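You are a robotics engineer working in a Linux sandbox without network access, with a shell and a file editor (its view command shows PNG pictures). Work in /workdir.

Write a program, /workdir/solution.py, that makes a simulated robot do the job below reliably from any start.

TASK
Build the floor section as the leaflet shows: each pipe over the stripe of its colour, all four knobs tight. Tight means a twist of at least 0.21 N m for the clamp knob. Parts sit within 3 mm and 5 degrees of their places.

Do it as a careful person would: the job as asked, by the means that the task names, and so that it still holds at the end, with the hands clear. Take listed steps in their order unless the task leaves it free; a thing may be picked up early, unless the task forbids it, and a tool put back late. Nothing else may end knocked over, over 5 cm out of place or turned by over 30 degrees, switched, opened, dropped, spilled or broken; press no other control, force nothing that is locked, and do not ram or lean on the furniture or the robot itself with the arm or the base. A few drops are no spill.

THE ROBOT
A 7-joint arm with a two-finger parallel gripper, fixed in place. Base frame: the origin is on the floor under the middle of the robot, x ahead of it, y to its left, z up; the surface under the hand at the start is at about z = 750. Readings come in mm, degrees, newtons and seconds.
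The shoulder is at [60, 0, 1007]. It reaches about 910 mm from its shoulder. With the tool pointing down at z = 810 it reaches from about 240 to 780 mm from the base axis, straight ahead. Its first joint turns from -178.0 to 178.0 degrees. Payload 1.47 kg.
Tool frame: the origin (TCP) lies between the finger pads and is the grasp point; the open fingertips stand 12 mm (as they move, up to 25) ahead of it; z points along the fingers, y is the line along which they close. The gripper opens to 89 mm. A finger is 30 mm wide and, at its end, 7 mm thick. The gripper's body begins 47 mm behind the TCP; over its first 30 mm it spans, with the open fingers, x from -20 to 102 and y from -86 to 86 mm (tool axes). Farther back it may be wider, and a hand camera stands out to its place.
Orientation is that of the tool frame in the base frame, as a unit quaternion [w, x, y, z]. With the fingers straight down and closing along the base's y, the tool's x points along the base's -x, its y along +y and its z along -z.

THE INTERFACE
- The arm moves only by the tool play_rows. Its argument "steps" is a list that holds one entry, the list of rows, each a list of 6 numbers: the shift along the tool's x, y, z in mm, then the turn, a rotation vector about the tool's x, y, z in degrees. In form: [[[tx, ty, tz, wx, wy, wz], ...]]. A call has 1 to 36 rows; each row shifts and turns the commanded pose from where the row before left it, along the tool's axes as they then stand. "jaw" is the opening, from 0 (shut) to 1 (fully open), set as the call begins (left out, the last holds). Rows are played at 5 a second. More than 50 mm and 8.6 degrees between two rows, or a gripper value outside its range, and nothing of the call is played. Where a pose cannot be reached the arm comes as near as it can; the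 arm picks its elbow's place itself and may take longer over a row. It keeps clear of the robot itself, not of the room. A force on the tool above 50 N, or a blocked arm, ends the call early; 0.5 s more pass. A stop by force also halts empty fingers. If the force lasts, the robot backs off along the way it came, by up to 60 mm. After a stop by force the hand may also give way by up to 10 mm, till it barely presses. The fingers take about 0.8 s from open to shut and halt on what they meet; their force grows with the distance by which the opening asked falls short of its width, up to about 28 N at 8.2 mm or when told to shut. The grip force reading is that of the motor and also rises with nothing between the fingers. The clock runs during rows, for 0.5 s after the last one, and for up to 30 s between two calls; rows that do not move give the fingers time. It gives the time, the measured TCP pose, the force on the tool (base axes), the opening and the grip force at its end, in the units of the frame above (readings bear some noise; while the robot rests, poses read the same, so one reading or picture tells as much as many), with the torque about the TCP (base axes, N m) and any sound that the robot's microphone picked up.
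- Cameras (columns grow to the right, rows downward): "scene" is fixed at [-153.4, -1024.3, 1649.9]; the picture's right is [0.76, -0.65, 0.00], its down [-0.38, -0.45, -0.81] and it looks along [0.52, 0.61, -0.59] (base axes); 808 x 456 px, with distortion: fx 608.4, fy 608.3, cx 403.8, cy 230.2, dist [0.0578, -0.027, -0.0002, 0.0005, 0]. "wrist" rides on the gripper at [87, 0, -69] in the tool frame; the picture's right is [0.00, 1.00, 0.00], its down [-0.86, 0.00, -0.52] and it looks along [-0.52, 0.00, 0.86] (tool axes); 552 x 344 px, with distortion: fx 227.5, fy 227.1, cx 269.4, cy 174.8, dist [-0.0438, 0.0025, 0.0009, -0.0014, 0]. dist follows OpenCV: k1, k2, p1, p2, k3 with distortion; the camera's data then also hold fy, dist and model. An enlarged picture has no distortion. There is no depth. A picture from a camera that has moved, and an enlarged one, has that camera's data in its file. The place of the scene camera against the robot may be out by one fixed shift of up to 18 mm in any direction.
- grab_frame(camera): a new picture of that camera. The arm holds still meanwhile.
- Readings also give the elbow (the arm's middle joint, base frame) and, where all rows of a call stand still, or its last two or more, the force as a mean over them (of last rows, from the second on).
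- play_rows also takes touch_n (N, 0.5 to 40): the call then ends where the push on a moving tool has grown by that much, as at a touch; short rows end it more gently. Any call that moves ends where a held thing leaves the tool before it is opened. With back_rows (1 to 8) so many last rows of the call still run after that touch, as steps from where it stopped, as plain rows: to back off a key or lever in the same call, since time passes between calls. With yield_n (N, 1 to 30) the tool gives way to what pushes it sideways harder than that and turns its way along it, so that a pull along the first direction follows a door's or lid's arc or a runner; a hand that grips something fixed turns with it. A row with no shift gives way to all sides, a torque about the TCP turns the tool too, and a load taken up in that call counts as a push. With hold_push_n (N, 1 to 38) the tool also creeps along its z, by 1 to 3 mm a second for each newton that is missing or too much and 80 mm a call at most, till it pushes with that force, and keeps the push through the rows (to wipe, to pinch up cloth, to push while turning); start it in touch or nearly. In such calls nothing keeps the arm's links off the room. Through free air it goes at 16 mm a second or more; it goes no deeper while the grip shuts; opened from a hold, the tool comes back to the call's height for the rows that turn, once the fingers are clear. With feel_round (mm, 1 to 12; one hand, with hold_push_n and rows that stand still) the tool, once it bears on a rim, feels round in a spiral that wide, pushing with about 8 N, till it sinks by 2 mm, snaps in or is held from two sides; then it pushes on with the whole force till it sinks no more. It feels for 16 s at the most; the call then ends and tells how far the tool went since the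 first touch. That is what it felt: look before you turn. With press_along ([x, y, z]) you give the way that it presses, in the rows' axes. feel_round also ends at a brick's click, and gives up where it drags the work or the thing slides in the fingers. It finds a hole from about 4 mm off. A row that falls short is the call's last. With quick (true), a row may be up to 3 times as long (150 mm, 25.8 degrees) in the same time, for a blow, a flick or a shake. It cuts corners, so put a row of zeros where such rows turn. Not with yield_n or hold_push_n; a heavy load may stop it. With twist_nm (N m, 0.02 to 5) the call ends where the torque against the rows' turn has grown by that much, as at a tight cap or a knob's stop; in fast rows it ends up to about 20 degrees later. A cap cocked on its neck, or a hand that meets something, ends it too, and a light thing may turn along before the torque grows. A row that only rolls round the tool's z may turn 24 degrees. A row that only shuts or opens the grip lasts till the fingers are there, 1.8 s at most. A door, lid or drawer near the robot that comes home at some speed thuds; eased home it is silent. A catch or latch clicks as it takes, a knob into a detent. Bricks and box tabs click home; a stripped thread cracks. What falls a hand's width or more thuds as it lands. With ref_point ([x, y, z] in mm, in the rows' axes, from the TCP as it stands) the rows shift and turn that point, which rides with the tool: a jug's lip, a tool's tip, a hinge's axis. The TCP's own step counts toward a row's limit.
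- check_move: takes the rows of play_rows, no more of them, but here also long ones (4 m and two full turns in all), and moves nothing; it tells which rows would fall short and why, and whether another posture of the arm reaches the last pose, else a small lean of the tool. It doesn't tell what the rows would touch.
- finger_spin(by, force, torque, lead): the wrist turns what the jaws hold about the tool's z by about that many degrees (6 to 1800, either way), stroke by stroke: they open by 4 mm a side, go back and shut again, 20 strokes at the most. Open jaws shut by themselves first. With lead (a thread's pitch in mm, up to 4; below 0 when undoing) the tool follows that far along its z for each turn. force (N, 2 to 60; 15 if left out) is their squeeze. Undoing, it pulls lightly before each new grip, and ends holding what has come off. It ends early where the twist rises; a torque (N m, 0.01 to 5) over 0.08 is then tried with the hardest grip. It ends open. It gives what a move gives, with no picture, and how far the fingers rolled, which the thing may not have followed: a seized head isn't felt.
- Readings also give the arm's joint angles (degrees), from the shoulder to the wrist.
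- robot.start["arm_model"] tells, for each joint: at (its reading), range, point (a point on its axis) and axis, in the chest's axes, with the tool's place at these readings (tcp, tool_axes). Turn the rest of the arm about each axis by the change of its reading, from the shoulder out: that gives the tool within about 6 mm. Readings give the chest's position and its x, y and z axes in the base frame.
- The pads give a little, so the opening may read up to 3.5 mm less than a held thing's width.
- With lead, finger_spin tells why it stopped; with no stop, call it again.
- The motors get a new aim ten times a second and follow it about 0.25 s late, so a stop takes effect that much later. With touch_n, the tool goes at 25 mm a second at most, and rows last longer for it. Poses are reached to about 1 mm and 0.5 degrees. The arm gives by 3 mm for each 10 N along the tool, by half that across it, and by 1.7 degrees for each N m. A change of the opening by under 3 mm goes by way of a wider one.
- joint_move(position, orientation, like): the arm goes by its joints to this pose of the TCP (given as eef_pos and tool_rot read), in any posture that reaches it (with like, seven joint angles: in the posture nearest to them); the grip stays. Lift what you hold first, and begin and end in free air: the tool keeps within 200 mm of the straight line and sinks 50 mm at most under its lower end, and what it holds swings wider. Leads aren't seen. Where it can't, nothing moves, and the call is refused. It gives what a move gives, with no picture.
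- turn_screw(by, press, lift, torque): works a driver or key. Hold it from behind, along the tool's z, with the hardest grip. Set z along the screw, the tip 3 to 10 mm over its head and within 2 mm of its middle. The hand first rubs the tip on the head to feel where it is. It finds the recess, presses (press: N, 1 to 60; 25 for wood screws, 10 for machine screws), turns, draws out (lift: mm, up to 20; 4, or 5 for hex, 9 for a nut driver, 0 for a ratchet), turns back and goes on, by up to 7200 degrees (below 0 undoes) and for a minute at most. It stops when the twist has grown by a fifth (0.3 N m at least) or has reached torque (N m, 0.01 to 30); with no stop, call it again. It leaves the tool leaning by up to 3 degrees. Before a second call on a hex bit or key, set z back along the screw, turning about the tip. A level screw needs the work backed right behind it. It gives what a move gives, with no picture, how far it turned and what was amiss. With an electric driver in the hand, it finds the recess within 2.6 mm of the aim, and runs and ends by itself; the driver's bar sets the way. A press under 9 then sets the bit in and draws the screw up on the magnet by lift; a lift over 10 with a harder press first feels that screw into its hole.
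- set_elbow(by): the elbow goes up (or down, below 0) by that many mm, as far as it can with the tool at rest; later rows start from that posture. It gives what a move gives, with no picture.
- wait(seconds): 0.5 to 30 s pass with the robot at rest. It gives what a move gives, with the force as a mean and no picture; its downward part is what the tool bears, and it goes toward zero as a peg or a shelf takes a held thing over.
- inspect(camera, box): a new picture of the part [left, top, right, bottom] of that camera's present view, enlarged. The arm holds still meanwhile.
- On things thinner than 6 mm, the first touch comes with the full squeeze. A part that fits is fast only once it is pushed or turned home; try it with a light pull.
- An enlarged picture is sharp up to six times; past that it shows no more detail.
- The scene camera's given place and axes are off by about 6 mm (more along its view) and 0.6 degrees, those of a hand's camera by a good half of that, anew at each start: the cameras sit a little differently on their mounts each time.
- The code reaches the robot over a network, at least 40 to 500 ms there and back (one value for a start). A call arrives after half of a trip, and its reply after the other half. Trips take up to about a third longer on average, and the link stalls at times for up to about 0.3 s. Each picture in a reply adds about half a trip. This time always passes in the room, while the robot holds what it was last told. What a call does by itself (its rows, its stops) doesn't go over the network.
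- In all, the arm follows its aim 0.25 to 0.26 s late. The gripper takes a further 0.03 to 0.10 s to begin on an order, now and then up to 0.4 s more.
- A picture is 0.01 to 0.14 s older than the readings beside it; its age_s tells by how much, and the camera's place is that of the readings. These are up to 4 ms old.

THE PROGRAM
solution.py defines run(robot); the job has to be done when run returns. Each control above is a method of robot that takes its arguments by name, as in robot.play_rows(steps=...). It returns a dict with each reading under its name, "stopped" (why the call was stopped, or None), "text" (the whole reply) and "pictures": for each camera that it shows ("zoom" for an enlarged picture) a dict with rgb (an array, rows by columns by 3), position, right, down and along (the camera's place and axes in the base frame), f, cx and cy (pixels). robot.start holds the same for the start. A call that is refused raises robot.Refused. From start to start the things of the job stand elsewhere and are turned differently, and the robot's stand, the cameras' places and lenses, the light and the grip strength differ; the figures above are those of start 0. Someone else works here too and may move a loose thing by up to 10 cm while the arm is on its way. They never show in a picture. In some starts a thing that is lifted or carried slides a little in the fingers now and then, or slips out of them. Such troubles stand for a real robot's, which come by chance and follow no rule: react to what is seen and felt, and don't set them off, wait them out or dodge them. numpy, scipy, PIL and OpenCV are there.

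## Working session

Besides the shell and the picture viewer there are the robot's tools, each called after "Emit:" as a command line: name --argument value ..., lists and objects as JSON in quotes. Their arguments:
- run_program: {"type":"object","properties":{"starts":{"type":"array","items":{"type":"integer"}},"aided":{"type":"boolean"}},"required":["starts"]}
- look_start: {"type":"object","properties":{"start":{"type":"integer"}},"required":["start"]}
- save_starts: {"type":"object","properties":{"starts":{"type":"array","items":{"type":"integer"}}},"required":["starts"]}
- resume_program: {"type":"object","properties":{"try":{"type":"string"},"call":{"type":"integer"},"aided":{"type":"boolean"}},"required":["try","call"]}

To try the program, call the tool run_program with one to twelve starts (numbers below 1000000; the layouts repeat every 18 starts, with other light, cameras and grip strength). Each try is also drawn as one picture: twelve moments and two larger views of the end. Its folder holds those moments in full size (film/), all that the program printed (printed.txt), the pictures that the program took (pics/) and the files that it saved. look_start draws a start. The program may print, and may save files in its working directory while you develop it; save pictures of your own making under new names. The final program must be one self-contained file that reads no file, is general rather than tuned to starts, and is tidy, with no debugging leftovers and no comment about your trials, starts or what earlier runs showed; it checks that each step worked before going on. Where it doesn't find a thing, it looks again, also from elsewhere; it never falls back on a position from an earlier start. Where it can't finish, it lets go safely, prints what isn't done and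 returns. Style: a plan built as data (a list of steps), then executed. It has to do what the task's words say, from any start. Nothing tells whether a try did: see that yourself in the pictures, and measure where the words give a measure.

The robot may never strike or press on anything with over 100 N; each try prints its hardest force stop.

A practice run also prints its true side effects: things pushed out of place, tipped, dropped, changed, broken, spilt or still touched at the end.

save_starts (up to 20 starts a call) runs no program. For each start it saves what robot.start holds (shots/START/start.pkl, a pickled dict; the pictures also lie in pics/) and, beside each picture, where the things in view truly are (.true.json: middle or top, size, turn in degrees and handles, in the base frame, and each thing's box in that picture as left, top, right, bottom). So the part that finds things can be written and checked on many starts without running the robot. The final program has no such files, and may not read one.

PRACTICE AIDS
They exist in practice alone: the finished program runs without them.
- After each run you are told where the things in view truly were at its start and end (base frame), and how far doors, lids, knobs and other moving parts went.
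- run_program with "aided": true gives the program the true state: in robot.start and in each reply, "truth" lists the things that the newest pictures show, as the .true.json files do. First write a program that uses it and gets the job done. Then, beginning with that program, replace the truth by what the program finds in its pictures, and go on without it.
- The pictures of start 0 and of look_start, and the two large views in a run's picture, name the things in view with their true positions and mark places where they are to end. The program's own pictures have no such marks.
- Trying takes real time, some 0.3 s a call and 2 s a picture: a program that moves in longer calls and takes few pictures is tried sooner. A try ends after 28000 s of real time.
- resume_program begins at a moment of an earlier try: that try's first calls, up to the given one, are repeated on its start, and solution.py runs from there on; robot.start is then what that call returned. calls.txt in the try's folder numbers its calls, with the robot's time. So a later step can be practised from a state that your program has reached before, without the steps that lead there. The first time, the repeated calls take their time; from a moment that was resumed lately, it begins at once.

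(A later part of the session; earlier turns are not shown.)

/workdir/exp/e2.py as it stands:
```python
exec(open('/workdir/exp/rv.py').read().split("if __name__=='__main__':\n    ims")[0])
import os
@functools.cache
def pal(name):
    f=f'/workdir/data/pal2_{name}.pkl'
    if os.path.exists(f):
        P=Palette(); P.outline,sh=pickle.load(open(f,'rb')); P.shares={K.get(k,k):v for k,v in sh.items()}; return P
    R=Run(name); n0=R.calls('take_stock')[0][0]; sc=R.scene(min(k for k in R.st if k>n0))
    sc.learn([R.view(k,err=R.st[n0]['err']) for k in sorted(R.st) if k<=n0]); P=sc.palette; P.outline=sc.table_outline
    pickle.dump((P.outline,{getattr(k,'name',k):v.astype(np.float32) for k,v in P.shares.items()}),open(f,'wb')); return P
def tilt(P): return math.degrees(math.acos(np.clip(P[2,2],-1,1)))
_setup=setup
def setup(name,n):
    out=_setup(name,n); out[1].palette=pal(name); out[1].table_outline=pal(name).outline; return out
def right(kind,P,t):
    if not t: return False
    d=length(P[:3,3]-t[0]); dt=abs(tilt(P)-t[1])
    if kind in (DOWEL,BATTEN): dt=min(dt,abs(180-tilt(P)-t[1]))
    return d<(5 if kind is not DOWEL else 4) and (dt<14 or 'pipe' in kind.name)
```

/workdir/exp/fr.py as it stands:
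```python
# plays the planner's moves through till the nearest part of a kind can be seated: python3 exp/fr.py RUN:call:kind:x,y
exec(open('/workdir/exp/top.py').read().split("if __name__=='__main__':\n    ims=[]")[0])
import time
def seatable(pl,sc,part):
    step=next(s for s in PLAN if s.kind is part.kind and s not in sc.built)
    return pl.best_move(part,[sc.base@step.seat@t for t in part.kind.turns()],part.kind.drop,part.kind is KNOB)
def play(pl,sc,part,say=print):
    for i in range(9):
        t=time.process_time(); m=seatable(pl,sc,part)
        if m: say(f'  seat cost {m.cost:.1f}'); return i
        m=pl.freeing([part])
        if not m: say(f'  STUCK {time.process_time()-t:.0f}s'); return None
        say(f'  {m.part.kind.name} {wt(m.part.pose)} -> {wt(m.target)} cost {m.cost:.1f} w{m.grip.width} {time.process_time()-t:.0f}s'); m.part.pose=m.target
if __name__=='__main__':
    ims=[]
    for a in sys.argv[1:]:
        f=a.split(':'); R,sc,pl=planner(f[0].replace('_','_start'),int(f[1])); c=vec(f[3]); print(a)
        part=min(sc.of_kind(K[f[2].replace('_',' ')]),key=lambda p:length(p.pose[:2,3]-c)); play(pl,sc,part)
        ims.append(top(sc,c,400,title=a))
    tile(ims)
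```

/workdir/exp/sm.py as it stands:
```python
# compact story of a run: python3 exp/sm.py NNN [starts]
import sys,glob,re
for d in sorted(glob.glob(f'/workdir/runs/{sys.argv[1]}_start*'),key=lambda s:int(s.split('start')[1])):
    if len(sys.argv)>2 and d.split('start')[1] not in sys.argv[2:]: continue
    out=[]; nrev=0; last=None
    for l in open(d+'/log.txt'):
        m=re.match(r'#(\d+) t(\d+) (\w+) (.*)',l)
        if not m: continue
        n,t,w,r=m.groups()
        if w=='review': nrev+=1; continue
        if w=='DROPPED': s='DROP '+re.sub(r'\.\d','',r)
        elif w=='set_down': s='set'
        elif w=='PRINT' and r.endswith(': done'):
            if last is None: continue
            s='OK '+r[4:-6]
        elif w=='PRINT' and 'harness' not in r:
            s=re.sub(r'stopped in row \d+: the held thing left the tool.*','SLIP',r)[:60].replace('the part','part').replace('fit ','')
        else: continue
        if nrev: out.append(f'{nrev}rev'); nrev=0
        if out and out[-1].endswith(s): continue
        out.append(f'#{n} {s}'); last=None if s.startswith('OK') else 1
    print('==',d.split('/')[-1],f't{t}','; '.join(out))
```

```bash
cd /workdir && grep -E '^#' runs/024_start36/log.txt | awk -F'[# ]' '$2>=325 && $2<=550' | cut -c1-330 | grep -v home_in
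```

```text
#325 t660 aim_at joist sup 1.00 n 114
#333 t676 DROPPED joist from [541.7 166.4 899.4]
#333 t676 PRINT fit joist 1: harness: the held thing left the tool
#344 t697 review 5 views at [482.9 197. ] r248 4s GONE [] UNBUILT [] NEW joist [555.2 140.  769.1] y-178 t90 0.95 TRUE-est [-0.2  1.  -0.1] tilt 90 MISSING []
#354 t718 review 5 views at [555.2 140. ] r197 1s GONE [] UNBUILT [] NEW joist [555.3 140.2 769.1] y-178 t90 0.92 TRUE-est [-0.3  0.8 -0.1] tilt 90 MISSING []
#356 t725 aim_at joist sup 0.99 n 109
#361 t735 take joist at [642.9 257.  781.6   0.   -0.  168.1] cost 0.1 held [ -0.6  -0.   27.1   0.  179.9  -0. ] TRUE-est [ 0.1 -0.  -0.6] tilt 0
#363 t738 track_base True [567.93, -47.93, -85.18]
#364 t738 check_hold joist still 0.73 [ 0.   0.1 -0.7] r-0.1 slid 0.73 [ 0.   0.1 -0.7] r-0.1  TRUE-est [0.4 0.3 0.4] tilt 0
#370 t748 peck (0, 0) gap 0.6 end -2.0
#375 t753 track_base True [567.89, -48.06, -85.11]
#375 t753 seat_fit joist 1 views 1 sup 0.94 n 128 d [ 0.5 -0.3 -0.1]
#375 t753 PRINT fit joist 1: done
#377 t757 aim_at joist sup 0.99 n 128
#382 t768 take joist at [615.  341.4 781.6   0.    0.  178. ] cost 0.1 held [  -0.1    0.    26.     0.  -180.     0. ] TRUE-est [ 0.  -0.4 -0.6] tilt 0
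#384 t771 track_base True [568.09, -48.0, -85.11]
#385 t771 check_hold joist still 0.64 [ 0.   0.2 -0.3] r-0.1 slid 0.64 [ 0.   0.2 -0.3] r-0.1  TRUE-est [ 0.7  0.4 -0.2] tilt 0
#391 t782 peck (0, 0) gap 0.5 end -2.0
#396 t787 track_base True [567.95, -47.82, -85.15]
#396 t787 seat_fit joist 2 views 1 sup 0.91 n 128 d [0.2 0.1 0.3]
#396 t787 PRINT fit joist 2: done
#406 t809 review 5 views at [555.3 140.2] r248 12s GONE [] UNBUILT [] NEW joist [555.3 140.1 769.1] y-178 t90 0.85 TRUE-est [-0.3  0.9 -0.1] tilt 90 MISSING []
#416 t838 review 5 views at [555.3 140.1] r197 10s GONE [] UNBUILT [] NEW joist [555.2 140.2 769.1] y2 t90 0.84 TRUE-est [-0.2  0.8 -0.1] tilt 90 MISSING []
#416 t838 PRINT fit joist 3: the hand can't get at the part
#427 t867 review 5 views at [555.2 140.2] r248 17s GONE [('knob', [311.0, 154.0, 762.0])] UNBUILT [] NEW knob [309.3 153.2 760.1] y60 t0 0.80 | joist [555.2 140.  769.1] y-178 t90 0.75 TRUE-est [-0.2  1.  -0.1] tilt 90 MISSING []
#437 t901 review 5 views at [555.2 140. ] r197 10s GONE [] UNBUILT [] NEW joist [555.4 140.1 769.1] y-178 t90 0.76 TRUE-est [-0.4  0.9 -0.1] tilt 90 MISSING []
#437 t901 PRINT fit joist 3: the hand can't get at the part
#447 t929 review 5 views at [555.4 140.1] r248 14s GONE [] UNBUILT [] NEW joist [555.3 140.2 769.1] y-178 t90 0.66 TRUE-est [-0.3  0.8 -0.1] tilt 90 MISSING []
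#457 t960 review 5 views at [555.3 140.2] r197 13s GONE [] UNBUILT [] NEW joist [555.4 140.2 769.1] y-178 t90 0.65 TRUE-est [-0.4  0.8 -0.1] tilt 90 MISSING []
#457 t960 PRINT fit joist 3: the hand can't get at the part
#467 t991 review 5 views at [555.4 140.2] r248 12s GONE [] UNBUILT [] NEW joist [555.3 140.1 769.1] y-178 t90 0.56 TRUE-est [-0.3  0.9 -0.1] tilt 90 MISSING []
#477 t1020 review 5 views at [555.3 140.1] r197 11s GONE [] UNBUILT [] NEW joist [555.5 140.3 769.1] y-178 t90 0.52 TRUE-est [-0.5  0.7 -0.1] tilt 90 MISSING []
#477 t1020 PRINT fit joist 3: the hand can't get at the part
#487 t1048 review 5 views at [555.5 140.3] r248 10s GONE [] UNBUILT [] NEW  MISSING ['joist']
#487 t1048 PRINT fit joist 3: the hand can't get at the part
#497 t1076 review 5 views at [560.5  41.5] r210 12s GONE [] UNBUILT [] NEW  MISSING ['joist']
#507 t1106 review 5 views at [ 575.8 -137.8] r210 9s GONE [] UNBUILT [] NEW  MISSING ['joist']
#546 t1173 review 17 views at [515.  -37.8] r365 28s GONE [] UNBUILT [] NEW  MISSING ['joist']
#546 t1173 PRINT fit joist 3: no such part is to be seen
```

```bash
cd /workdir && cat exp/rep.py exp/fr2.py exp/top.py exp/pl.py | head -150
```

```text
import sys,glob,pickle,json,re,types
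sys.path.insert(0,'/workdir/exp')
from vis0 import load
exec(''.join(open(f).read() for f in sorted(glob.glob(__import__("os").environ.get("SRC","/workdir/src")+"/*.py"))))
np.set_printoptions(suppress=True,linewidth=200,precision=1)
K={k.name:k for k in KIT}; PLAN=leaflet_plan()
def vec(s): return np.array([float(x) for x in re.findall(r'-?\d+\.?\d*(?:e-?\d+)?',s)])
def tw(v): return frame(v[:3],turn(v[3:]))
def wt(T): return np.r_[T[:3,3],turn_of(T[:3,:3])]
class Run:
    def __init__(s,name):
        s.dir='/workdir/runs/'+name; s.st=pickle.load(open(s.dir+'/state.pkl','rb'))
        s.F=dict(zip(sorted(s.st),sorted(glob.glob(s.dir+'/pics/*zoom.png') or glob.glob('/workdir/data/'+name+'/*zoom.png'),key=lambda f:int(f.split('/')[-1].split('_')[0])))); s.log=open(s.dir+'/log.txt').read()
    def calls(s,what): return [(int(n),r) for n,r in re.findall(r'^#(\d+) t\d+ '+what+' (.*)',s.log,re.M)]
    def held(s,n):
        h=s.st[n]['held']; return Part(K[h[0][0]],h[0][1]) if h else None
    def view(s,n,bare=True,err=None):
        S=s.st[n]; p=load(s.F[n]); tool=frame(S['eef'],camera_axes(p)@S['mount'][:3,:3].T)
        v=View(dict(p,position=apply(tool,CAMERA)),S['err'] if err is None else err); v.tool=tool; v.rgb=p['rgb']; v.op=S['op']
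        if bare:
            for low,high in finger_blocks(S['op']): v.blank(apply(tool,corners(np.subtract(low,1.5),np.add(high,1.5))))
            if s.held(n): v.blank(apply(tool,s.held(n).box(3).corners))
        return v
    def scene(s,n):
        S=s.st[n]; sc=Scene(np.array([60.,0,1007])); sc.base,sc.floor,sc.table_colour=S['base'],S['floor'],S['colour']
        sc.leaflet=[Box(p,-h,h) for p,h in S['leaflet']]
        sc.loose=[Part(K[k],p) for k,p in S['loose'] if k in K]; sc.built={st:Part(K[k],p) for k,p in S['built'] for st in [min((x for x in PLAN if x.kind is K[k] and x.action=='fit'),key=lambda x:apart(x.seat,p))]}
        sc.fixtures=[Box(p,-h,h) for p,h in S.get('fixtures',[])]; sc.missed=S.get('missed',[]); sc.taken=[Box(p,-h,h) for p,h in S.get('taken',[])]
        first=next((s.st[k] for k in sorted(s.st) if s.st[k]['loose']),None)
        if first: sc.table_outline=ConvexHull(np.vstack([K[k].box(p).corners[:,:2] for k,p in first['loose'] if k in K])).equations
        if S.get('outline') is not None: sc.table_outline=S['outline']
        return sc
    def truth(s,n,name=''): return [t for t in s.st[n]['truth'] or [] if name in t['name']]
def draw(v,look,pose,col,img=None,screens=()):
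    img=v.rgb.copy() if img is None else img
    pts=look.visible(v,pose,screens)[0]
    for u in v.project(apply(pose,pts)): cv2.circle(img,tuple(np.round(u*16).astype(int)),14,col,-1,cv2.LINE_AA,4)
    return img
def sheet(ims,cols=3,scale=.85,out='/workdir/pics/m.png'):
    ims=[cv2.resize(cv2.copyMakeBorder(i[:347,:552],0,max(0,347-i.shape[0]),0,max(0,552-i.shape[1]),0),None,fx=scale,fy=scale,interpolation=cv2.INTER_AREA) for i in ims]
    while len(ims)%cols: ims.append(0*ims[0])
    cv2.imwrite(out,np.vstack([np.hstack(ims[i:i+cols]) for i in range(0,len(ims),cols)])[...,::-1])
if __name__=='__main__':
    R=Run(sys.argv[1]); ims=[]
    for n in sys.argv[4:]:
        im=R.view(int(n)).rgb.copy(); cv2.putText(im,n,(4,18),0,.6,(255,0,0),2); ims.append(im)
    sheet(ims,int(sys.argv[2]),float(sys.argv[3]))
exec(open('/workdir/exp/fr.py').read().split("if __name__=='__main__':\n    ims=[]\n    for a in sys.argv[1:]:\n        f=a.split(':'); R,sc,pl=planner(f[0].replace('_','_start'),int(f[1])); c=")[0])
def why(pl,pose,opening,boxes,names):
    tips,rest=(apply(pose,p) for p in hand_points(opening))
    if tips[:,2].min()<pl.scene.floor-.5 or rest[:,2].min()<pl.scene.floor+6: return 'floor'
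    for back,rise in ((0,0),(20,0),(20,25),(20,70)):
        sh=way_out(pose)*back+UP*rise
        for b,n in zip(boxes,names):
            if clearance(tips+sh,[b]).min()<.5: return 'tips '+n
            if clearance(rest+sh,[b]).min()<3.5: return 'body '+n
    j=pl.chain.solve(pose)
    if j is None: return 'reach'
    if not pl.arm_is_clear(j): return 'arm'
    if pl.chain.solve(pl.raised(pose),j) is None: return 'raised'
    return 'OK'
for a in sys.argv[1:]:
    f=a.split(':'); R,sc,pl=planner(f[0].replace('_','_start'),int(f[1])); c=vec(f[3]); print(a)
    part=min(sc.of_kind(K[f[2].replace('_',' ')]),key=lambda p:length(p.pose[:2,3]-c))
    todo=[part]+pl.blockers(part)
    for p in todo:
        th=sc.things(p); names=[str(getattr(m,'name',m)) for m,_ in th]
        print(' ',p.kind.name,wt(p.pose),'cover',pl.cover(p) and pl.cover(p).kind.name,collections.Counter(why(pl,g.on(p.pose),g.opening,[b for _,b in th],names) for g in grips(p,sc)).most_common())
        print('    spots',len(sc.free_spots(p,pl.chain,AS_IT_IS,45)),len(sc.free_spots(p,pl.chain,AS_IT_IS,100)),'way',bool(pl.way_round(p)))
# top views of scenes: python3 exp/top.py RUN:call[:x,y:r] ...
exec(open('/workdir/exp/pl.py').read())
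COL={'dowel':(200,120,0),'joist':(190,170,110),'red pipe':(220,0,0),'blue pipe':(0,0,220),'guard':(120,120,120),'batten':(160,90,50),'knob':(0,0,0)}
def top(sc,c,r,size=380,extra=(),title=''):
    img=np.full((size,size,3),255,np.uint8); k=size/(2*r)
    P=lambda p:np.round(np.c_[size/2-(p[:,1]-c[1])*k,size/2-(p[:,0]-c[0])*k]*16).astype(np.int32)
    def poly(pts,col,fill=False):
        h=cv2.convexHull(P(pts)); (cv2.fillConvexPoly(img,h,col,cv2.LINE_AA,4) if fill else cv2.polylines(img,[h],True,col,1,cv2.LINE_AA,4))
    for m,b in sorted(sc.things(),key=lambda t:t[1].high[2]):
        if isinstance(m,Kind): poly(b.corners,COL[m.name],True); poly(b.corners,(0,0,0))
        else: poly(b.corners,(0,150,0))
    for b in sc.taken: poly(b.corners,(255,0,255))
    for pts,col in extra: poly(pts,col)
    cv2.putText(img,title,(2,12),0,.45,(255,0,0),1)
    return img
def tile(ims,cols=3,out='/workdir/pics/m.png'):
    while len(ims)%cols: ims.append(0*ims[0])
    cv2.imwrite(out,np.vstack([np.hstack(ims[i:i+cols]) for i in range(0,len(ims),cols)])[...,::-1])
if __name__=='__main__':
    ims=[]
    for a in sys.argv[1:]:
        f=a.split(':'); R,sc,pl=planner(f[0].replace('_','_start'),int(f[1]))
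        ims.append(top(sc,vec(f[2]) if len(f)>2 else sc.base[:2,3],float(f[3]) if len(f)>3 else 500,title=a))
    tile(ims)
exec(open('/workdir/exp/e2.py').read())
def planner(name,n):
    R=Run(name); n=max(k for k in R.st if k<=n); sc=R.scene(n)
    if n in [a for a,_ in R.calls('review')]:
        R,sc,views,chart=setup(name,n); sc.review(views,chart)
    sc.table_outline=pal(name).outline
    start=pickle.load(open('/workdir/shots/%d/start.pkl'%(int(name.split('start')[1])%18),'rb'))
    return R,sc,Planner(Chain(start),sc)
```

```bash
cd /workdir && export OMP_NUM_THREADS=1; python3 exp/top.py 024_36:397:540,60:300 024_44:345:620,200:300 024_44:613:620,200:300; python3 exp/fr2.py 024_36:397:joist:555,140
```

```text
024_36:397:joist:555,140
  joist [ 555.3  140.2  769.1   -2.3  126.2 -126.2] cover None [('tips base', 170), ('body leaflet', 26), ('body blue pipe', 4)]
    spots 8 5 way False
```

```bash
cd /workdir && grep -E '^#' runs/024_start44/log.txt | awk -F'[# ]' '$2>=295 && $2<=450' | cut -c1-330 | grep -v home_in
```

```text
#295 t501 aim_at joist sup 0.96 n 128
#300 t511 take joist at [650.5 338.3 781.5   0.   -0.  166.7] cost 0.2 held [ -1.3   0.   28.1   0.  180.    0. ] TRUE-est [ 0.5 -0.3 -0.5] tilt 0
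#304 t517 DROPPED joist from [544.7 278.7 866.5]
#304 t517 PRINT fit joist 3: harness: the held thing left the tool
#316 t538 review 5 views at [571.5 317.9] r248 16s GONE [('knob', [482.0, 310.0, 760.0])] UNBUILT [] NEW knob [475.1 294.  764.5] y-49 t139 0.65 | joist [539.9 218.7 769. ] y-6 t90 0.87 TRUE-est [0.1 0.3 0. ] tilt 90 MISSING []
#326 t570 review 5 views at [475.1 294. ] r165 8s GONE [] UNBUILT [] NEW knob [474.9 293.1 768.8] y-6 t152 0.61 MISSING []
#336 t594 review 5 views at [540.3 218.9] r197 13s GONE [('knob', [475.0, 293.0, 769.0])] UNBUILT [] NEW knob [475.  294.  764.3] y-10 t58 1.00 | joist [540.  218.7 769. ] y174 t90 0.88 TRUE-est [0.  0.3 0. ] tilt 90 MISSING []
#346 t622 review 5 views at [475. 294.] r165 0s GONE [] UNBUILT [] NEW knob [475.1 293.8 764.8] y-10 t57 0.97 MISSING []
#350 t633 aim_at joist sup 1.00 n 101
#355 t643 take joist at [ 539.8  218.8  769.    -6.3 -124.3  124.3] cost 8.2 held [ -4.6   0.    9.  -29.6 110.4 110.4] TRUE-est [0.2 0.2 0. ] tilt 90
#355 t643 set_down at [640. 260. 843.  -0. -90.  -0.] tool [ 631.4   23.3  843.5 -113.3   55.   -23.7]
#371 t674 review 5 views at [642.2 260.6] r197 9s GONE [('knob', [475.0, 294.0, 765.0])] UNBUILT [] NEW knob [474.6 294.1 764. ] y-9 t57 0.72 | joist [642.  260.9 843. ] y60 t90 0.54 TRUE-est [0.  0.1 0. ] tilt 90 MISSING []
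#374 t691 aim_at joist sup 0.82 n 38
#380 t702 take joist at [641.5 260.3 843.   -0.  -90.   -0. ] cost 7.6 held [ -62.2   -0.    59.2 -169.2    0.    61.5] TRUE-est [0.5 0.7 0. ] tilt 90
#382 t710 track_base True [530.94, -92.3, -85.4]
#383 t710 check_hold joist still 0.00 [0.1 0.  0.1] r0.1 slid 0.00 [0.1 0.  0.1] r0.1  TRUE-est [ 0.8  0.4 -1.2] tilt 0
#383 t710 PRINT fit joist 3: the part is not to be made out in the fingers
#384 t712 set_down at [641.5 260.3 843.   -0.  -90.   -0. ] tool [632.   24.3 928.7 -24.3 -20.6 -45.6]
#402 t754 review 5 views at [641.3 260.5] r197 6s GONE [] UNBUILT [] NEW joist [642.2 261.1 843. ] y23 t90 0.63 TRUE-est [-0.2 -0.1  0. ] tilt 90 MISSING []
#404 t767 aim_at joist sup 0.84 n 38
#409 t777 take joist at [642.1 260.4 843.    0.2 -90.    0.2] cost 13.6 held [ -62.9    0.    59.5 -169.2   -0.    61.3] TRUE-est [-0.1  0.6  0. ] tilt 90
#411 t785 track_base True [531.32, -92.18, -85.43]
#412 t785 check_hold joist still 0.00 [-0. -0. -0.] r-0.0 slid 0.00 [-0. -0. -0.] r-0.0  TRUE-est [0.5 0.2 0.1] tilt 0
#412 t785 PRINT fit joist 3: the part is not to be made out in the fingers
#413 t786 set_down at [642.1 260.4 843.    0.2 -90.    0.2] tool [632.6  24.3 929.4 -24.1 -20.4 -45.8]
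#431 t827 review 5 views at [643.4 259.9] r197 6s GONE [] UNBUILT [] NEW joist [652.6 259.4 843. ] y-173 t90 0.58 TRUE-est [0.4 0.6 0. ] tilt 90 MISSING []
#433 t840 aim_at joist sup 0.82 n 38
#439 t852 take joist at [652.4 259.5 843.   -0.  -90.   -0. ] cost 10.2 held [-68.7   0.   52.1 169.2   0.  -61.3] TRUE-est [0.6 0.5 0. ] tilt 90
#442 t860 track_base True [531.36, -92.39, -85.41]
#443 t860 check_hold joist still 0.00 [-0.1 -0.1 -0.1] r-0.1 slid 0.00 [-0.1 -0.1 -0.1] r-0.1  TRUE-est [ 0.4  0.2 -0.3] tilt 0
#443 t860 PRINT fit joist 3: the part is not to be made out in the fingers
#444 t862 set_down at [652.4 259.5 843.   -0.  -90.   -0. ] tool [650.3  23.5 929.1 -23.5 -20.  -46. ]
```

View /workdir/pics/m.png

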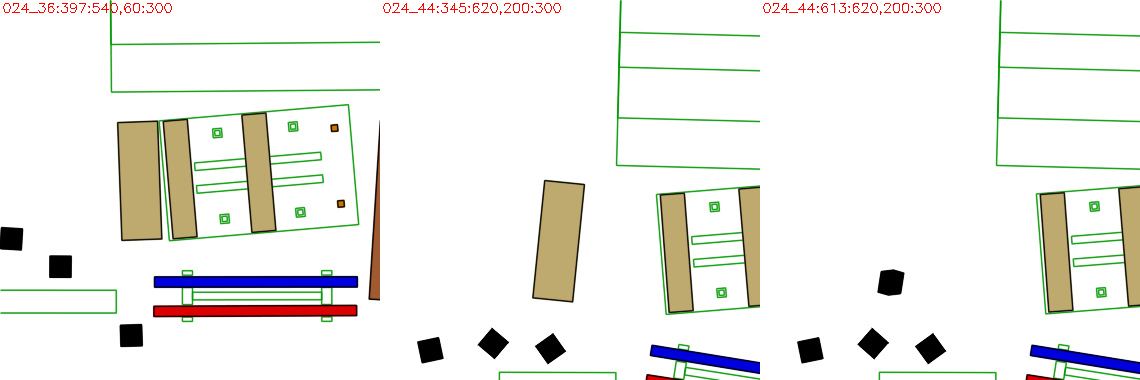

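```bash
cd /workdir && export OMP_NUM_THREADS=1; python3 exp/rep.py 024_start44 3 0.7 374 382 383; python3 exp/sm.py 024 38 39 47 49 53; cat src/20_vision.py
```

```text
== 024_start38 t2922 #183 DROP dowel from [477  22 912]; 1rev; #214 OK dowel 6; #225 DROP joist from [459 278 826]; 1rev; #258 OK joist 1; 1rev; #422 DROP batten from [515 -56 901]; 1rev; #456 OK batten 1; #488 DROP knob from [324 267 902]; 2rev; #532 OK knob 1; #543 DROP knob from [535.  184 902]; 3rev; #584 set; #612 OK knob 2; 2rev; #632 knob 3: the hand can't get at part; 2rev; #652 knob 3: the hand can't get at part; 2rev; #673 knob 3: the hand can't get at part; 2rev; #693 knob 3: the hand can't get at part; 1rev; #703 knob 3: the hand can't get at part; 3rev; #735 knob 3: the hand can't get at part; 5rev; #814 knob 3: no such part is to be seen; #817 OK guard 2; 3rev; #875 knob 3: no such part is to be seen; 4rev; #949 knob 3: no such part is to be seen; 4rev; #1015 knob 3: no such part is to be seen; #1015 SKIPPED knob 3; #1016 Not done: knob 4, tighten knob 1, tighten knob 2, tighte
== 024_start39 t1782 1rev; #151 DROP dowel from [297 330 812]; 3rev; #210 OK dowel 4; #246 DROP dowel from [418 163.  906]; 2rev; #358 OK dowel 6; #369 DROP joist from [452 229 874]; 2rev; #411 OK joist 1; #442 set; 1rev; #466 set; #508 OK joist 3; #519 DROP red pipe from [243   8 814]; 1rev; #556 OK red pipe 1; #568 DROP blue pipe from [288   6 900]; 1rev; #600 OK blue pipe 1; 2rev; #715 batten 2: the hand touched something 19 mm above the gri; 1rev; #737 set; 1rev; #796 red pipe 1: it does not go in; #797 set; 1rev; #838 red pipe 1: it does not go in; #839 set; #870 red pipe 1: it does not go in; #871 set; #902 red pipe 1: it does not go in; #903 set; #934 red pipe 1: it does not go in; #935 set; #968 red pipe 1: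 it does not go in; #969 set; 1rev; #986 SKIPPED red pipe 1; #987 Not done: blue pipe 1, guard 3, batten 2, kn
== 024_start47 t2606 #69 DROP dowel from [441 294 814]; 1rev; #101 OK dowel 1; #112 DROP dowel from [444 239 912]; 2rev; #161 OK dowel 2; #192 DROP dowel from [407 589 855]; 2rev; #238 OK dowel 4; #247 set; 1rev; #290 OK dowel 5; #300 set; #316 DROP dowel from [440.  237 904]; 2rev; #347 set; 1rev; #392 OK dowel 6; #442 DROP joist from [491 503 823. ]; 1rev; #475 OK joist 3; 1rev; #608 DROP batten from [567  75.  901]; 4rev; #650 batten 1: the hand can't get at part; 1rev; #660 batten 1: the hand can't get at part; #785 batten 1: it does not go in; #786 set; #860 batten 1: it does not go in; #861 set; #964 batten 1: it does not go in; #965 set; #1067 batten 1: it does not go in; #1068 set; #1100 batten 1: it does not go in; #1101 set; 1rev; #1123 batten 1: the hand touched something 9 mm above the grip; #1258 batten 1: it does not go in; #1259 set; #1265 SKIPPED batten 1; #1266 Not done: batten 2, knob 1, knob 2, knob 3, 
== 024_start49 t2033 #268 DROP red pipe from [309  34 858]; 1rev; #302 OK red pipe 1; #354 guard 2: SLIP; 4rev; #405 guard 2: the fingers closed to 0 mm, not to 44; #415 set; #441 OK guard 2; 4rev; #510 guard 3: no such part is to be seen; 4rev; #578 guard 3: no such part is to be seen; 4rev; #651 guard 3: no such part is to be seen; 4rev; #721 guard 3: no such part is to be seen; 4rev; #789 guard 3: no such part is to be seen; 4rev; #862 guard 3: no such part is to be seen; 3rev; #922 guard 3: no such part is to be seen; 3rev; #980 guard 3: no such part is to be seen; 3rev; #1040 guard 3: no such part is to be seen; 3rev; #1099 guard 3: no such part is to be seen; #1099 SKIPPED guard 3; #1100 Not done: inspect pipes and guards, batten 1, batten
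== 024_start53 t2244 #93 DROP dowel from [483 175 912]; 2rev; #138 OK dowel 2; #172 DROP dowel from [477.   50.  912]; 2rev; #203 set; 1rev; #242 OK dowel 4; #278 set; 1rev; #320 OK dowel 6; #413 DROP blue pipe from [520  51 900]; 1rev; #443 OK blue pipe 1; #451 guard 1: SLIP; 1rev; #483 OK guard 1; #494 DROP guard from [ 578 -122  901]; 2rev; #538 OK guard 2; 3rev; #598 guard 3: no such part is to be seen; 3rev; #658 guard 3: no such part is to be seen; 3rev; #719 guard 3: no such part is to be seen; 3rev; #780 guard 3: no such part is to be seen; 3rev; #840 guard 3: no such part is to be seen; 3rev; #901 guard 3: no such part is to be seen; 3rev; #963 guard 3: no such part is to be seen; 3rev; #1023 guard 3: no such part is to be seen; 3rev; #1084 guard 3: no such part is to be seen; 3rev; #1145 guard 3: no such part is to be seen; #1145 SKIPPED guard 3; #1146 Not done: inspect pipes and guards, batten 1, batten

# ----------------------------------------------------------------------------- seeing

# Tints: weights on log red, green and blue, by which a part stands out from what is behind it.
LIGHT = np.array([0.4, 0.4, 0.2])
PALE = np.array([1.0, 0.0, 0.0])
GREEN = np.array([0.0, 1.0, 0.0])
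WOODY = np.array([1.0, 0.0, -1.0])
RUDDY = np.array([1.0, -1.0, 0.0]) * 1.5
BLUISH = -WOODY
ANY = np.zeros(3)  # any step in colour will do
GAMMA = 2.0
FAINT = 0.05  # the least step in tint that counts as an edge


def sample(image, spots):
    """The image at the spots (..., n, 2); NaN outside it."""
    grid = spots.reshape(-1, spots.shape[-2], 2).astype(np.float32)
    parts = [cv2.remap(image, grid[i:i + 30000], None, cv2.INTER_LINEAR, borderValue=(np.nan,) * 4)
             for i in range(0, len(grid), 30000)]
    return np.concatenate(parts).reshape(spots.shape[:-1] + image.shape[2:])


def camera_axes(picture):
    return Rotation.from_matrix(np.c_[picture["right"], picture["down"], picture["along"]]).as_matrix()


class View:
    """An undistorted picture, with the place of its camera."""

    def __init__(self, picture, mount_error):
        self.given = frame(picture["position"], camera_axes(picture))
        self.focal, self.centre = picture["f"], np.array([picture["cx"], picture["cy"]])
        self.image = cv2.GaussianBlur((picture["rgb"].astype(np.float32) + 12) ** GAMMA, (0, 0), 0.6)
        self.correct(mount_error)

    def correct(self, mount_error):
        self.camera = self.given @ frame(mount_error[:3], turn(mount_error[3:]))
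        self.eye = self.camera[:3, 3]

    def project(self, points):
        seen = (points - self.eye) @ self.camera[:3, :3]
        return seen[..., :2] / np.maximum(seen[..., 2:], 1.0) * self.focal + self.centre

    def rays(self, spots):
        flat = (np.asarray(spots, float) - self.centre) / self.focal
        return unit(np.concatenate([flat, np.ones_like(flat[..., :1])], axis=-1) @ self.camera[:3, :3].T)

    def ground(self, spots, z):
        """Where the rays through the spots meet the level z."""
        rays = self.rays(spots)
        return self.eye + rays * (z - self.eye[2]) / np.minimum(rays[..., 2:], -0.05)

    def tinted(self, tint):
        return np.log(self.image) @ (tint / GAMMA).astype(np.float32)

    def segments(self):
        """The two ends of each straight edge."""
        detector, found = cv2.createLineSegmentDetector(quant=1.2), [np.zeros((0, 2, 2))]
        for tint in (LIGHT, WOODY):
            image = self.tinted(tint)
            ends = detector.detect(np.nan_to_num((image - np.nanmedian(image)) * 100 + 150).clip(0, 255).astype(np.uint8))[0]
            found += [] if ends is None else [ends.reshape(-1, 2, 2)]
        ends = np.concatenate(found)
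        return ends[np.linalg.norm(ends[:, 1] - ends[:, 0], axis=1) > 13]

    def scale(self, point):
        """Pixels for each mm at that point."""
        return self.focal / max((point - self.eye) @ self.camera[:3, 2], 1.0)

    def colour(self, points):
        """The log colour at the points."""
        return np.log(sample(self.image, self.project(np.atleast_2d(points)))) / GAMMA

    def brightness(self):
        return np.nanpercentile(self.tinted(LIGHT)[::4, ::4], 70)

    def shows(self, point):
        return bool(np.isfinite(self.colour(point)).all())

    def blank(self, points):
        """Ignores what lies behind the convex body with these corners."""
        mask = np.zeros(self.image.shape[:2], np.uint8)
        cv2.fillConvexPoly(mask, cv2.convexHull(np.round(self.project(points)).astype(np.int32)), 1)
        self.image[mask > 0] = np.nan


@dataclass
class Line:
    """A path on a face of a part, which is the stronger in `tint` on the path's left.

    Where the side face beyond the path is in view, it is the stronger in `crease`.
    """
    path: np.ndarray
    tint: np.ndarray = field(default_factory=LIGHT.copy)
    crease: np.ndarray = field(default_factory=LIGHT.copy)
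    normal: np.ndarray = field(default_factory=UP.copy)

    def placed(self, pose):
        return Line(apply(pose, self.path), self.tint, self.crease, pose[:3, :3] @ self.normal)

    def marks(self, spacing):
        for a, b in zip(self.path, self.path[1:]):
            count = max(1, round(length(b - a) / spacing))
            for share in (np.arange(count) + 0.5) / count:
                yield a + (b - a) * share, unit(b - a), self.normal, self.tint, self.crease


class Look:
    """How a thing shows in pictures: lines, and the silhouette of convex bodies. With `either`, any step counts."""

    def __init__(self, lines=(), bodies=(), tint=LIGHT, either=False, spacing=4.0):
        self.lines, self.bodies, self.tint, self.either, self.spacing = list(lines), bodies, tint, either, spacing
        self.marks = np.reshape([mark for line in lines for mark in line.marks(spacing)], (-1, 5, 3)).transpose(1, 0, 2)
        self.outward = np.cross(self.marks[1], self.marks[2])

    def anywhere(self):
        """The same look, for a part in front of things of any colour."""
        look = copy.copy(self)
        look.either = True
        return look

    def edges(self, view, pose):
        """Edge points in the part's axes, their outward normals in the picture, and their tints."""
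        points, ways, faces, tints, creases = self.marks
        toward = unit(apply(inverse(pose), view.eye) - points)
        facing = (toward * faces).sum(axis=1)
        tints = np.where(((toward * self.outward).sum(axis=1) > 0.12 * facing)[:, None], creases, tints)
        along = unit(view.project(apply(pose, points + ways)) - view.project(apply(pose, points)))
        found = [(points[facing > 0.2], (along[:, ::-1] * [-1, 1])[facing > 0.2], tints[facing > 0.2])]
        outlines = [self.outline(view, pose, body) for body in self.bodies]
        for points, normals, spots in outlines:
            free = np.ones(len(points), bool)
            for _, other_normals, other_spots in outlines:
                if other_spots is not spots:
                    free &= (spots @ other_normals.T - (other_spots * other_normals).sum(axis=1)).max(axis=1) > 0.5
            found.append((points[free], normals[free], np.tile(self.tint, (free.sum(), 1))))
        return [np.concatenate(column) for column in zip(*found)]

    def outline(self, view, pose, body):
        """Points round the silhouette of a convex body, with their normals and their spots in the picture."""
        spots = view.project(apply(pose, body))
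        order = cv2.convexHull(spots.astype(np.float32), returnPoints=False).ravel()
        sides = np.roll(spots[order], -1, axis=0) - spots[order]
        lengths = np.linalg.norm(sides, axis=1) / view.scale(pose[:3, 3])
        count = int(np.clip(lengths.sum() / self.spacing, 24, 160))
        reach = np.r_[0, np.cumsum(np.minimum(lengths, 0.14 * lengths.sum()))]  # so that the ends of a long thing count too
        at = np.interp((np.arange(count) + 0.5) / count * reach[-1], reach, np.arange(len(reach)))
        side, share = at.astype(int), (at % 1)[:, None]
        points = body[order[side]] * (1 - share) + body[np.roll(order, -1)[side]] * share
        return points, unit(sides[side])[:, ::-1] * [1, -1], view.project(apply(pose, points))

    def visible(self, view, pose, screens):
        points, normals, tints = self.edges(view, pose)
        keep = ~hidden(view.eye, apply(pose, points), screens)
        return points[keep], normals[keep], tints[keep]

    def contrast(self, view, spots, normals, tints, width, profile=False):
        """The relative step in tint across each edge; along a profile, one brightness serves for all."""
        inner, outer = sample(view.image, spots - normals * width), sample(view.image, spots + normals * width)
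        mean = (inner + outer) / 2
        step = (inner - outer) / (mean.mean(axis=0) if profile else mean) / GAMMA
        if self.either or not tints.any(axis=-1).all():
            size = np.sqrt((step ** 2).mean(axis=-1))
            return size if self.either else np.where(tints.any(axis=-1), (step * tints).sum(axis=-1), size)
        return (step * tints).sum(axis=-1)


def nudged(pose, twist, axes=np.eye(3), pivot=None):
    """The pose shifted along the given axes, and turned about the pivot or else about its own middle."""
    pivot = pose[:3, 3] if pivot is None else pivot
    return frame(pivot + axes @ twist[:3], turn(axes @ twist[3:])) @ shifted(pose, -pivot)


def sweep(views, look, pose, twists, width, axes=np.eye(3), screens=()):
    """How well the edges of the part fit at each of the twists of the pose, `width` mm being forgiven."""
    rotations = turns(twists[:, 3:] @ axes.T) @ pose[:3, :3]
    places = pose[:3, 3] + twists[:, :3] @ axes.T
    total, count = np.zeros(len(twists)), np.zeros(len(twists))
    for view in views:
        points, normals, tints = look.visible(view, pose, screens)
        if len(points):
            spots = view.project(points @ rotations.transpose(0, 2, 1) + places[:, None])
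            step = look.contrast(view, spots, normals, tints, max(1.2, width * view.scale(pose[:3, 3])))
            total += np.nansum(step / (np.abs(step) + 3 * FAINT), axis=1)
            count += np.isfinite(step).sum(axis=1)
    return total / np.maximum(count, max(0.6 * count.max(), 1))


def lattice(spans, steps):
    """All twists within the spans, so many steps apart."""
    ranges = [np.arange(-round(span / step), round(span / step) + 1) * step for span, step in zip(spans, steps)]
    return np.stack(np.meshgrid(*ranges, indexing="ij"), axis=-1).reshape(-1, 6).astype(float)


def trace(view, look, pose, reach, screens=()):
    """Finds the part's edges within `reach` mm of where they are expected.

    Gives the points, their normals, the spots found and whether each edge was there at all.
    """
    points, normals, tints = look.visible(view, pose, screens)
    if not len(points):
        return points, normals, normals, np.zeros(0, bool)
    scale = view.scale(pose[:3, 3])
    reach, width = max(reach * scale, 2.0), max(1.0, 0.35 * scale)
    offsets = np.linspace(-reach, reach, 2 * min(math.ceil(2 * reach), 30) + 1)
    spots = view.project(apply(pose, points))
    step = look.contrast(view, spots + normals * offsets[:, None, None], normals, tints, width, True).T
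    seen = np.isfinite(step).all(axis=1)
    step = np.nan_to_num(step)
    best = (step * (1 - 0.4 * (offsets / reach) ** 2)).argmax(axis=1)
    height = step[np.arange(len(step)), best]
    weight = np.maximum(step - 0.7 * height[:, None], 0) * (np.abs(offsets - offsets[best, None]) <= width + 0.6)
    offset = weight @ offsets / np.maximum(weight.sum(axis=1), 1e-9)
    sharp = (height > FAINT) & (np.minimum(step[:, 0], step[:, -1]) < 0.7 * height)
    sharp &= (best > 0) & (best < len(offsets) - 1)
    return points[seen], normals[seen], (spots + normals * offset[:, None])[seen], sharp[seen]


def misfit(view, pose, traced):
    points, normals, spots, sharp = traced
    return ((view.project(apply(pose, points)) - spots) * normals).sum(axis=1)[sharp]


@dataclass
class Fit:
    pose: np.ndarray
    support: float  # the share of the edges in view that were found in their places
    count: int      # how many edge points were in view
    fill: float = 0.0  # how far the colours within those edges bear it out, from -1 to 1

    def merit(self):
        return (self.support - 0.5) * self.count

    def score(self):
        return (self.support + self.fill / 2) * self.count / (self.count + 4)

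    def rank(self):
        """The score, with a bonus for lying flat."""
        return self.score() + 0.1 * (np.abs(self.pose[2, :3]).max() > 0.99999)


def settle(views, look, pose, freedom, reach=2.0, axes=np.eye(3), screens=(), pivot=None):
    """Fits the pose to the edges. `freedom` tells how far it is free along and about each axis."""
    if not views:
        return Fit(pose, 0.0, 0)
    freedom = np.asarray(freedom, float)
    free = np.flatnonzero(freedom)
    basis, first, amounts = np.diag(freedom)[:, free], pose, np.zeros(len(free))
    scales = [view.scale(pose[:3, 3]) for view in views]
    slack = [max(0.35, 0.6 / scale) * scale for scale in scales]

    def errors(trial, traces):
        moved = nudged(first, basis @ trial, axes, pivot)
        return np.concatenate([misfit(view, moved, traced) / give for view, traced, give in zip(views, traces, slack)])

    for near in (reach, (reach + 1) / 2, 1.0):
        traces = [trace(view, look, pose, near, screens) for view in views]
        for _ in range(4):
            now = errors(amounts, traces)
            slope = np.stack([(errors(amounts + 0.01 * e, traces) - now) / 0.01 for e in np.eye(len(free))], axis=1)
            weighted = slope.T / (1 + (now / near) ** 2) ** 2
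            amounts -= np.linalg.solve(weighted @ slope + 4 * np.eye(len(free)), weighted @ now + 4 * amounts)
        pose = nudged(first, basis @ amounts, axes, pivot)
    count = sum(len(traced[0]) for traced in traces)
    return Fit(pose, float((np.abs(errors(amounts, traces)) < 1.8).sum() / max(count, 1)), count)


def locate(views, look, pose, spans, steps, axes=np.eye(3), screens=(), freedom=None):
    """Searches round the pose, then fits the best place."""
    twists = lattice(spans, steps)
    width = max(step for span, step in zip(spans[:3], steps) if span) * 0.7
    scores = [sweep(views, look, pose, some, width, axes, screens) for some in np.array_split(twists, len(twists) // 4000 + 1)]
    best = twists[np.concatenate(scores).argmax()]
    return settle(views, look, nudged(pose, best, axes), spans if freedom is None else freedom,
                  max(1.5, 1.5 * width), axes, screens)
```

View /workdir/pics/m.png

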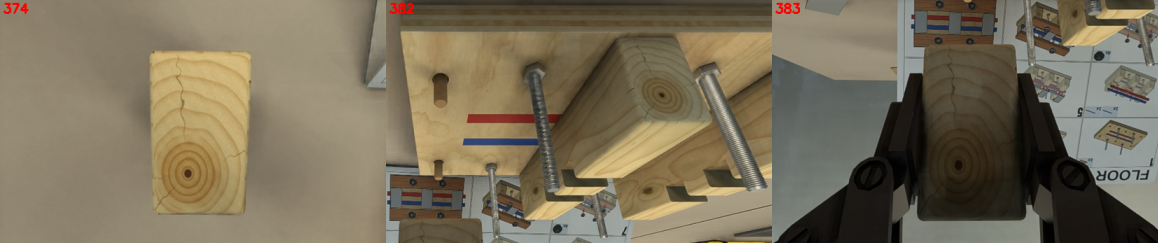

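```bash
cd /workdir && export OMP_NUM_THREADS=1; grep -E '^#' runs/024_start38/log.txt | awk -F'[# ]' '$2>=478 && $2<=820' | cut -c1-300 | grep -v -E 'home_in|track_base|seat_fit'; python3 exp/top.py 024_38:613:450,100:300; python3 exp/fr2.py 024_38:613:knob:558,113 024_38:613:knob:297,184
```

```text
#479 t1005 aim_at knob sup 1.00 n 85
#485 t1019 take knob at [324.3 268.4 760.1  -0.   -0.   -0.3] cost 2.1 held [ -0.6   0.   21.6 142.6 109.4   0.2]
#488 t1025 DROPPED knob from [324.1 267.8 902.1]
#488 t1025 PRINT fit knob 1: harness: the held thing left the tool
#499 t1048 review 5 views at [319.8 295.9] r248 15s GONE [] UNBUILT [] NEW  MISSING ['knob']
#509 t1083 review 5 views at [324.3 268.4] r248 18s GONE [] UNBUILT [] NEW  MISSING ['knob']
#511 t1109 aim_at knob sup 1.00 n 86
#516 t1121 take knob at [409.  354.3 760.1   0.   -0.  -15.6] cost 0.3 held [  0.6  -0.   21.3 179.8  -0.   -0. ]
#519 t1124 check_hold knob still 0.88 [ 0.1  0.1 -1.7] r0.2 slid 0.88 [ 0.1  0.1 -1.7] r0.2 
#525 t1134 peck (0, 0) gap 5.6 end 3.0
#526 t1138 pull -6.6 rose -0.3
#532 t1304 PRINT fit knob 1: done
#534 t1308 aim_at knob sup 1.00 n 86
#539 t1320 take knob at [321.7 571.4 760.1   0.    0.   23.3] cost 0.1 held [   0.3    0.    22.3 -180.     0.3   -0. ]
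#543 t1329 DROPPED knob from [535.  184.2 902.1]
#543 t1329 PRINT fit knob 2: harness: the held thing left the tool
#554 t1353 review 5 views at [515.9 212.5] r248 19s GONE [] UNBUILT [] NEW knob [559.6 114.1 760.8] y-63 t158 0.99 | knob [292.5 186.5 762.2] y44 t62 0.80 MISSING []
#564 t1392 review 5 views at [559.6 114.1] r165 3s GONE [] UNBUILT [] NEW knob [559.5 114.2 760.5] y-61 t155 0.88 MISSING []
#575 t1418 review 5 views at [292.5 186.5] r165 15s GONE [] UNBUILT [] NEW  MISSING ['knob']
#579 t1444 aim_at knob sup 1.00 n 86
#584 t1456 take knob at [603.6 522.5 760.1  -0.    0.   54.5] cost 2.0 held [  -0.1   -0.    23.1 -179.3    0.2  -15.8]
#584 t1456 set_down at [560.  460.  760.1   0.    0.   45. ] tool [675.4  42.6 782.8   2.3   0.4 -10.1]
#591 t1469 aim_at knob sup 1.00 n 86
#596 t1481 take knob at [559.4 459.3 760.1   0.    0.   45. ] cost 0.0 held [  2.   -0.   21.5 180.    0.    0. ]
#599 t1485 check_hold knob still 0.89 [ 0.   0.  -0.9] r-0.2 slid 0.89 [ 0.   0.  -0.9] r-0.2 
#605 t1495 peck (0, 0) gap 5.4 end 3.0
#606 t1498 pull -7.6 rose -0.2
#612 t1662 PRINT fit knob 2: done
#622 t1684 review 5 views at [559.5 114.2] r248 17s GONE [] UNBUILT [] NEW knob [558.2 113.8 759.7] y-57 t180 0.89 MISSING ['knob']
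#632 t1722 review 5 views at [558.2 113.8] r165 16s GONE [] UNBUILT [] NEW knob [558.5 113.7 759.7] y-58 t180 0.87 MISSING ['knob']
#632 t1722 PRINT fit knob 3: the hand can't get at the part
#642 t1758 review 5 views at [558.5 113.7] r248 21s GONE [] UNBUILT [] NEW knob [558.2 113.6 759.7] y-58 t180 0.80 MISSING ['knob']
#652 t1799 review 5 views at [558.2 113.6] r165 17s GONE [] UNBUILT [] NEW knob [558.4 113.6 759.7] y-58 t180 0.78 MISSING ['knob']
#652 t1799 PRINT fit knob 3: the hand can't get at the part
#662 t1836 review 5 views at [558.4 113.6] r248 21s GONE [] UNBUILT [] NEW knob [558.3 113.7 759.7] y-58 t180 0.70 MISSING ['knob']
#673 t1878 review 5 views at [558.3 113.7] r165 20s GONE [] UNBUILT [] NEW knob [558.6 113.6 759.7] y-58 t180 0.68 MISSING ['knob']
#673 t1878 PRINT fit knob 3: the hand can't get at the part
#683 t1919 review 5 views at [558.6 113.6] r248 19s GONE [] UNBUILT [] NEW knob [558.3 113.7 759.7] y-58 t180 0.59 MISSING ['knob']
#693 t1958 review 5 views at [558.3 113.7] r165 14s GONE [] UNBUILT [] NEW knob [558.4 113.6 759.7] y-58 t180 0.59 MISSING ['knob']
#693 t1958 PRINT fit knob 3: the hand can't get at the part
#703 t1993 review 5 views at [558.4 113.6] r248 19s GONE [] UNBUILT [] NEW  MISSING ['knob']
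#703 t1993 PRINT fit knob 3: the hand can't get at the part
#713 t2032 review 5 views at [432.9 163. ] r210 18s GONE [] UNBUILT [] NEW knob [295.7 184.9 765.5] y-129 t90 0.89 MISSING ['knob']
#724 t2072 review 5 views at [295.7 184.9] r165 13s GONE [] UNBUILT [] NEW knob [296.  184.6 765.5] y-129 t90 0.64 MISSING ['knob']
#735 t2108 review 5 views at [296.  184.6] r248 17s GONE [] UNBUILT [] NEW  MISSING ['knob']
#735 t2108 PRINT fit knob 3: the hand can't get at the part
#747 t2148 review 5 views at [432.6 163.1] r210 17s GONE [] UNBUILT [] NEW knob [295.7 184.8 765.5] y-129 t90 0.79 MISSING ['knob']
#758 t2187 review 5 views at [295.7 184.8] r165 14s GONE [] UNBUILT [] NEW  MISSING ['knob']
#770 t2226 review 5 views at [453.4 -16. ] r210 15s GONE [] UNBUILT [] NEW  MISSING ['knob']
#804 t2304 review 15 views at [515.   83.2] r365 22s GONE [] UNBUILT ['guard 2'] NEW knob [555.4 122.7 776.9] y180 t166 0.85 | knob [548.9 141.6 808.3] y165 t140 0.57 | guard [439.   73.9 832.1] y7 t0 -1.00 TRUE-est [ 4.   0.1 -0.1] tilt 0 MISSING []
#814 t2347 review 5 views at [555.4 122.7] r165 22s GONE [('knob', [549.0, 142.0, 808.0])] UNBUILT [] NEW  MISSING ['knob']
#814 t2347 PRINT fit knob 3: no such part is to be seen
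#817 t2371 PRINT fit guard 2: done
024_38:613:knob:558,113
  knob [559.5 114.2 760.5 137.  -79.1 -20.4] cover None [('floor', 306), ('tips leaflet', 121), ('body leaflet', 36), ('body stud', 11), ('body joist', 2), ('tips base', 2), ('body base', 2)]
    spots 8 8 way False
024_38:613:knob:297,184
  knob [559.5 114.2 760.5 137.  -79.1 -20.4] cover None [('floor', 306), ('tips leaflet', 121), ('body leaflet', 36), ('body stud', 11), ('body joist', 2), ('tips base', 2), ('body base', 2)]
    spots 8 8 way False
```

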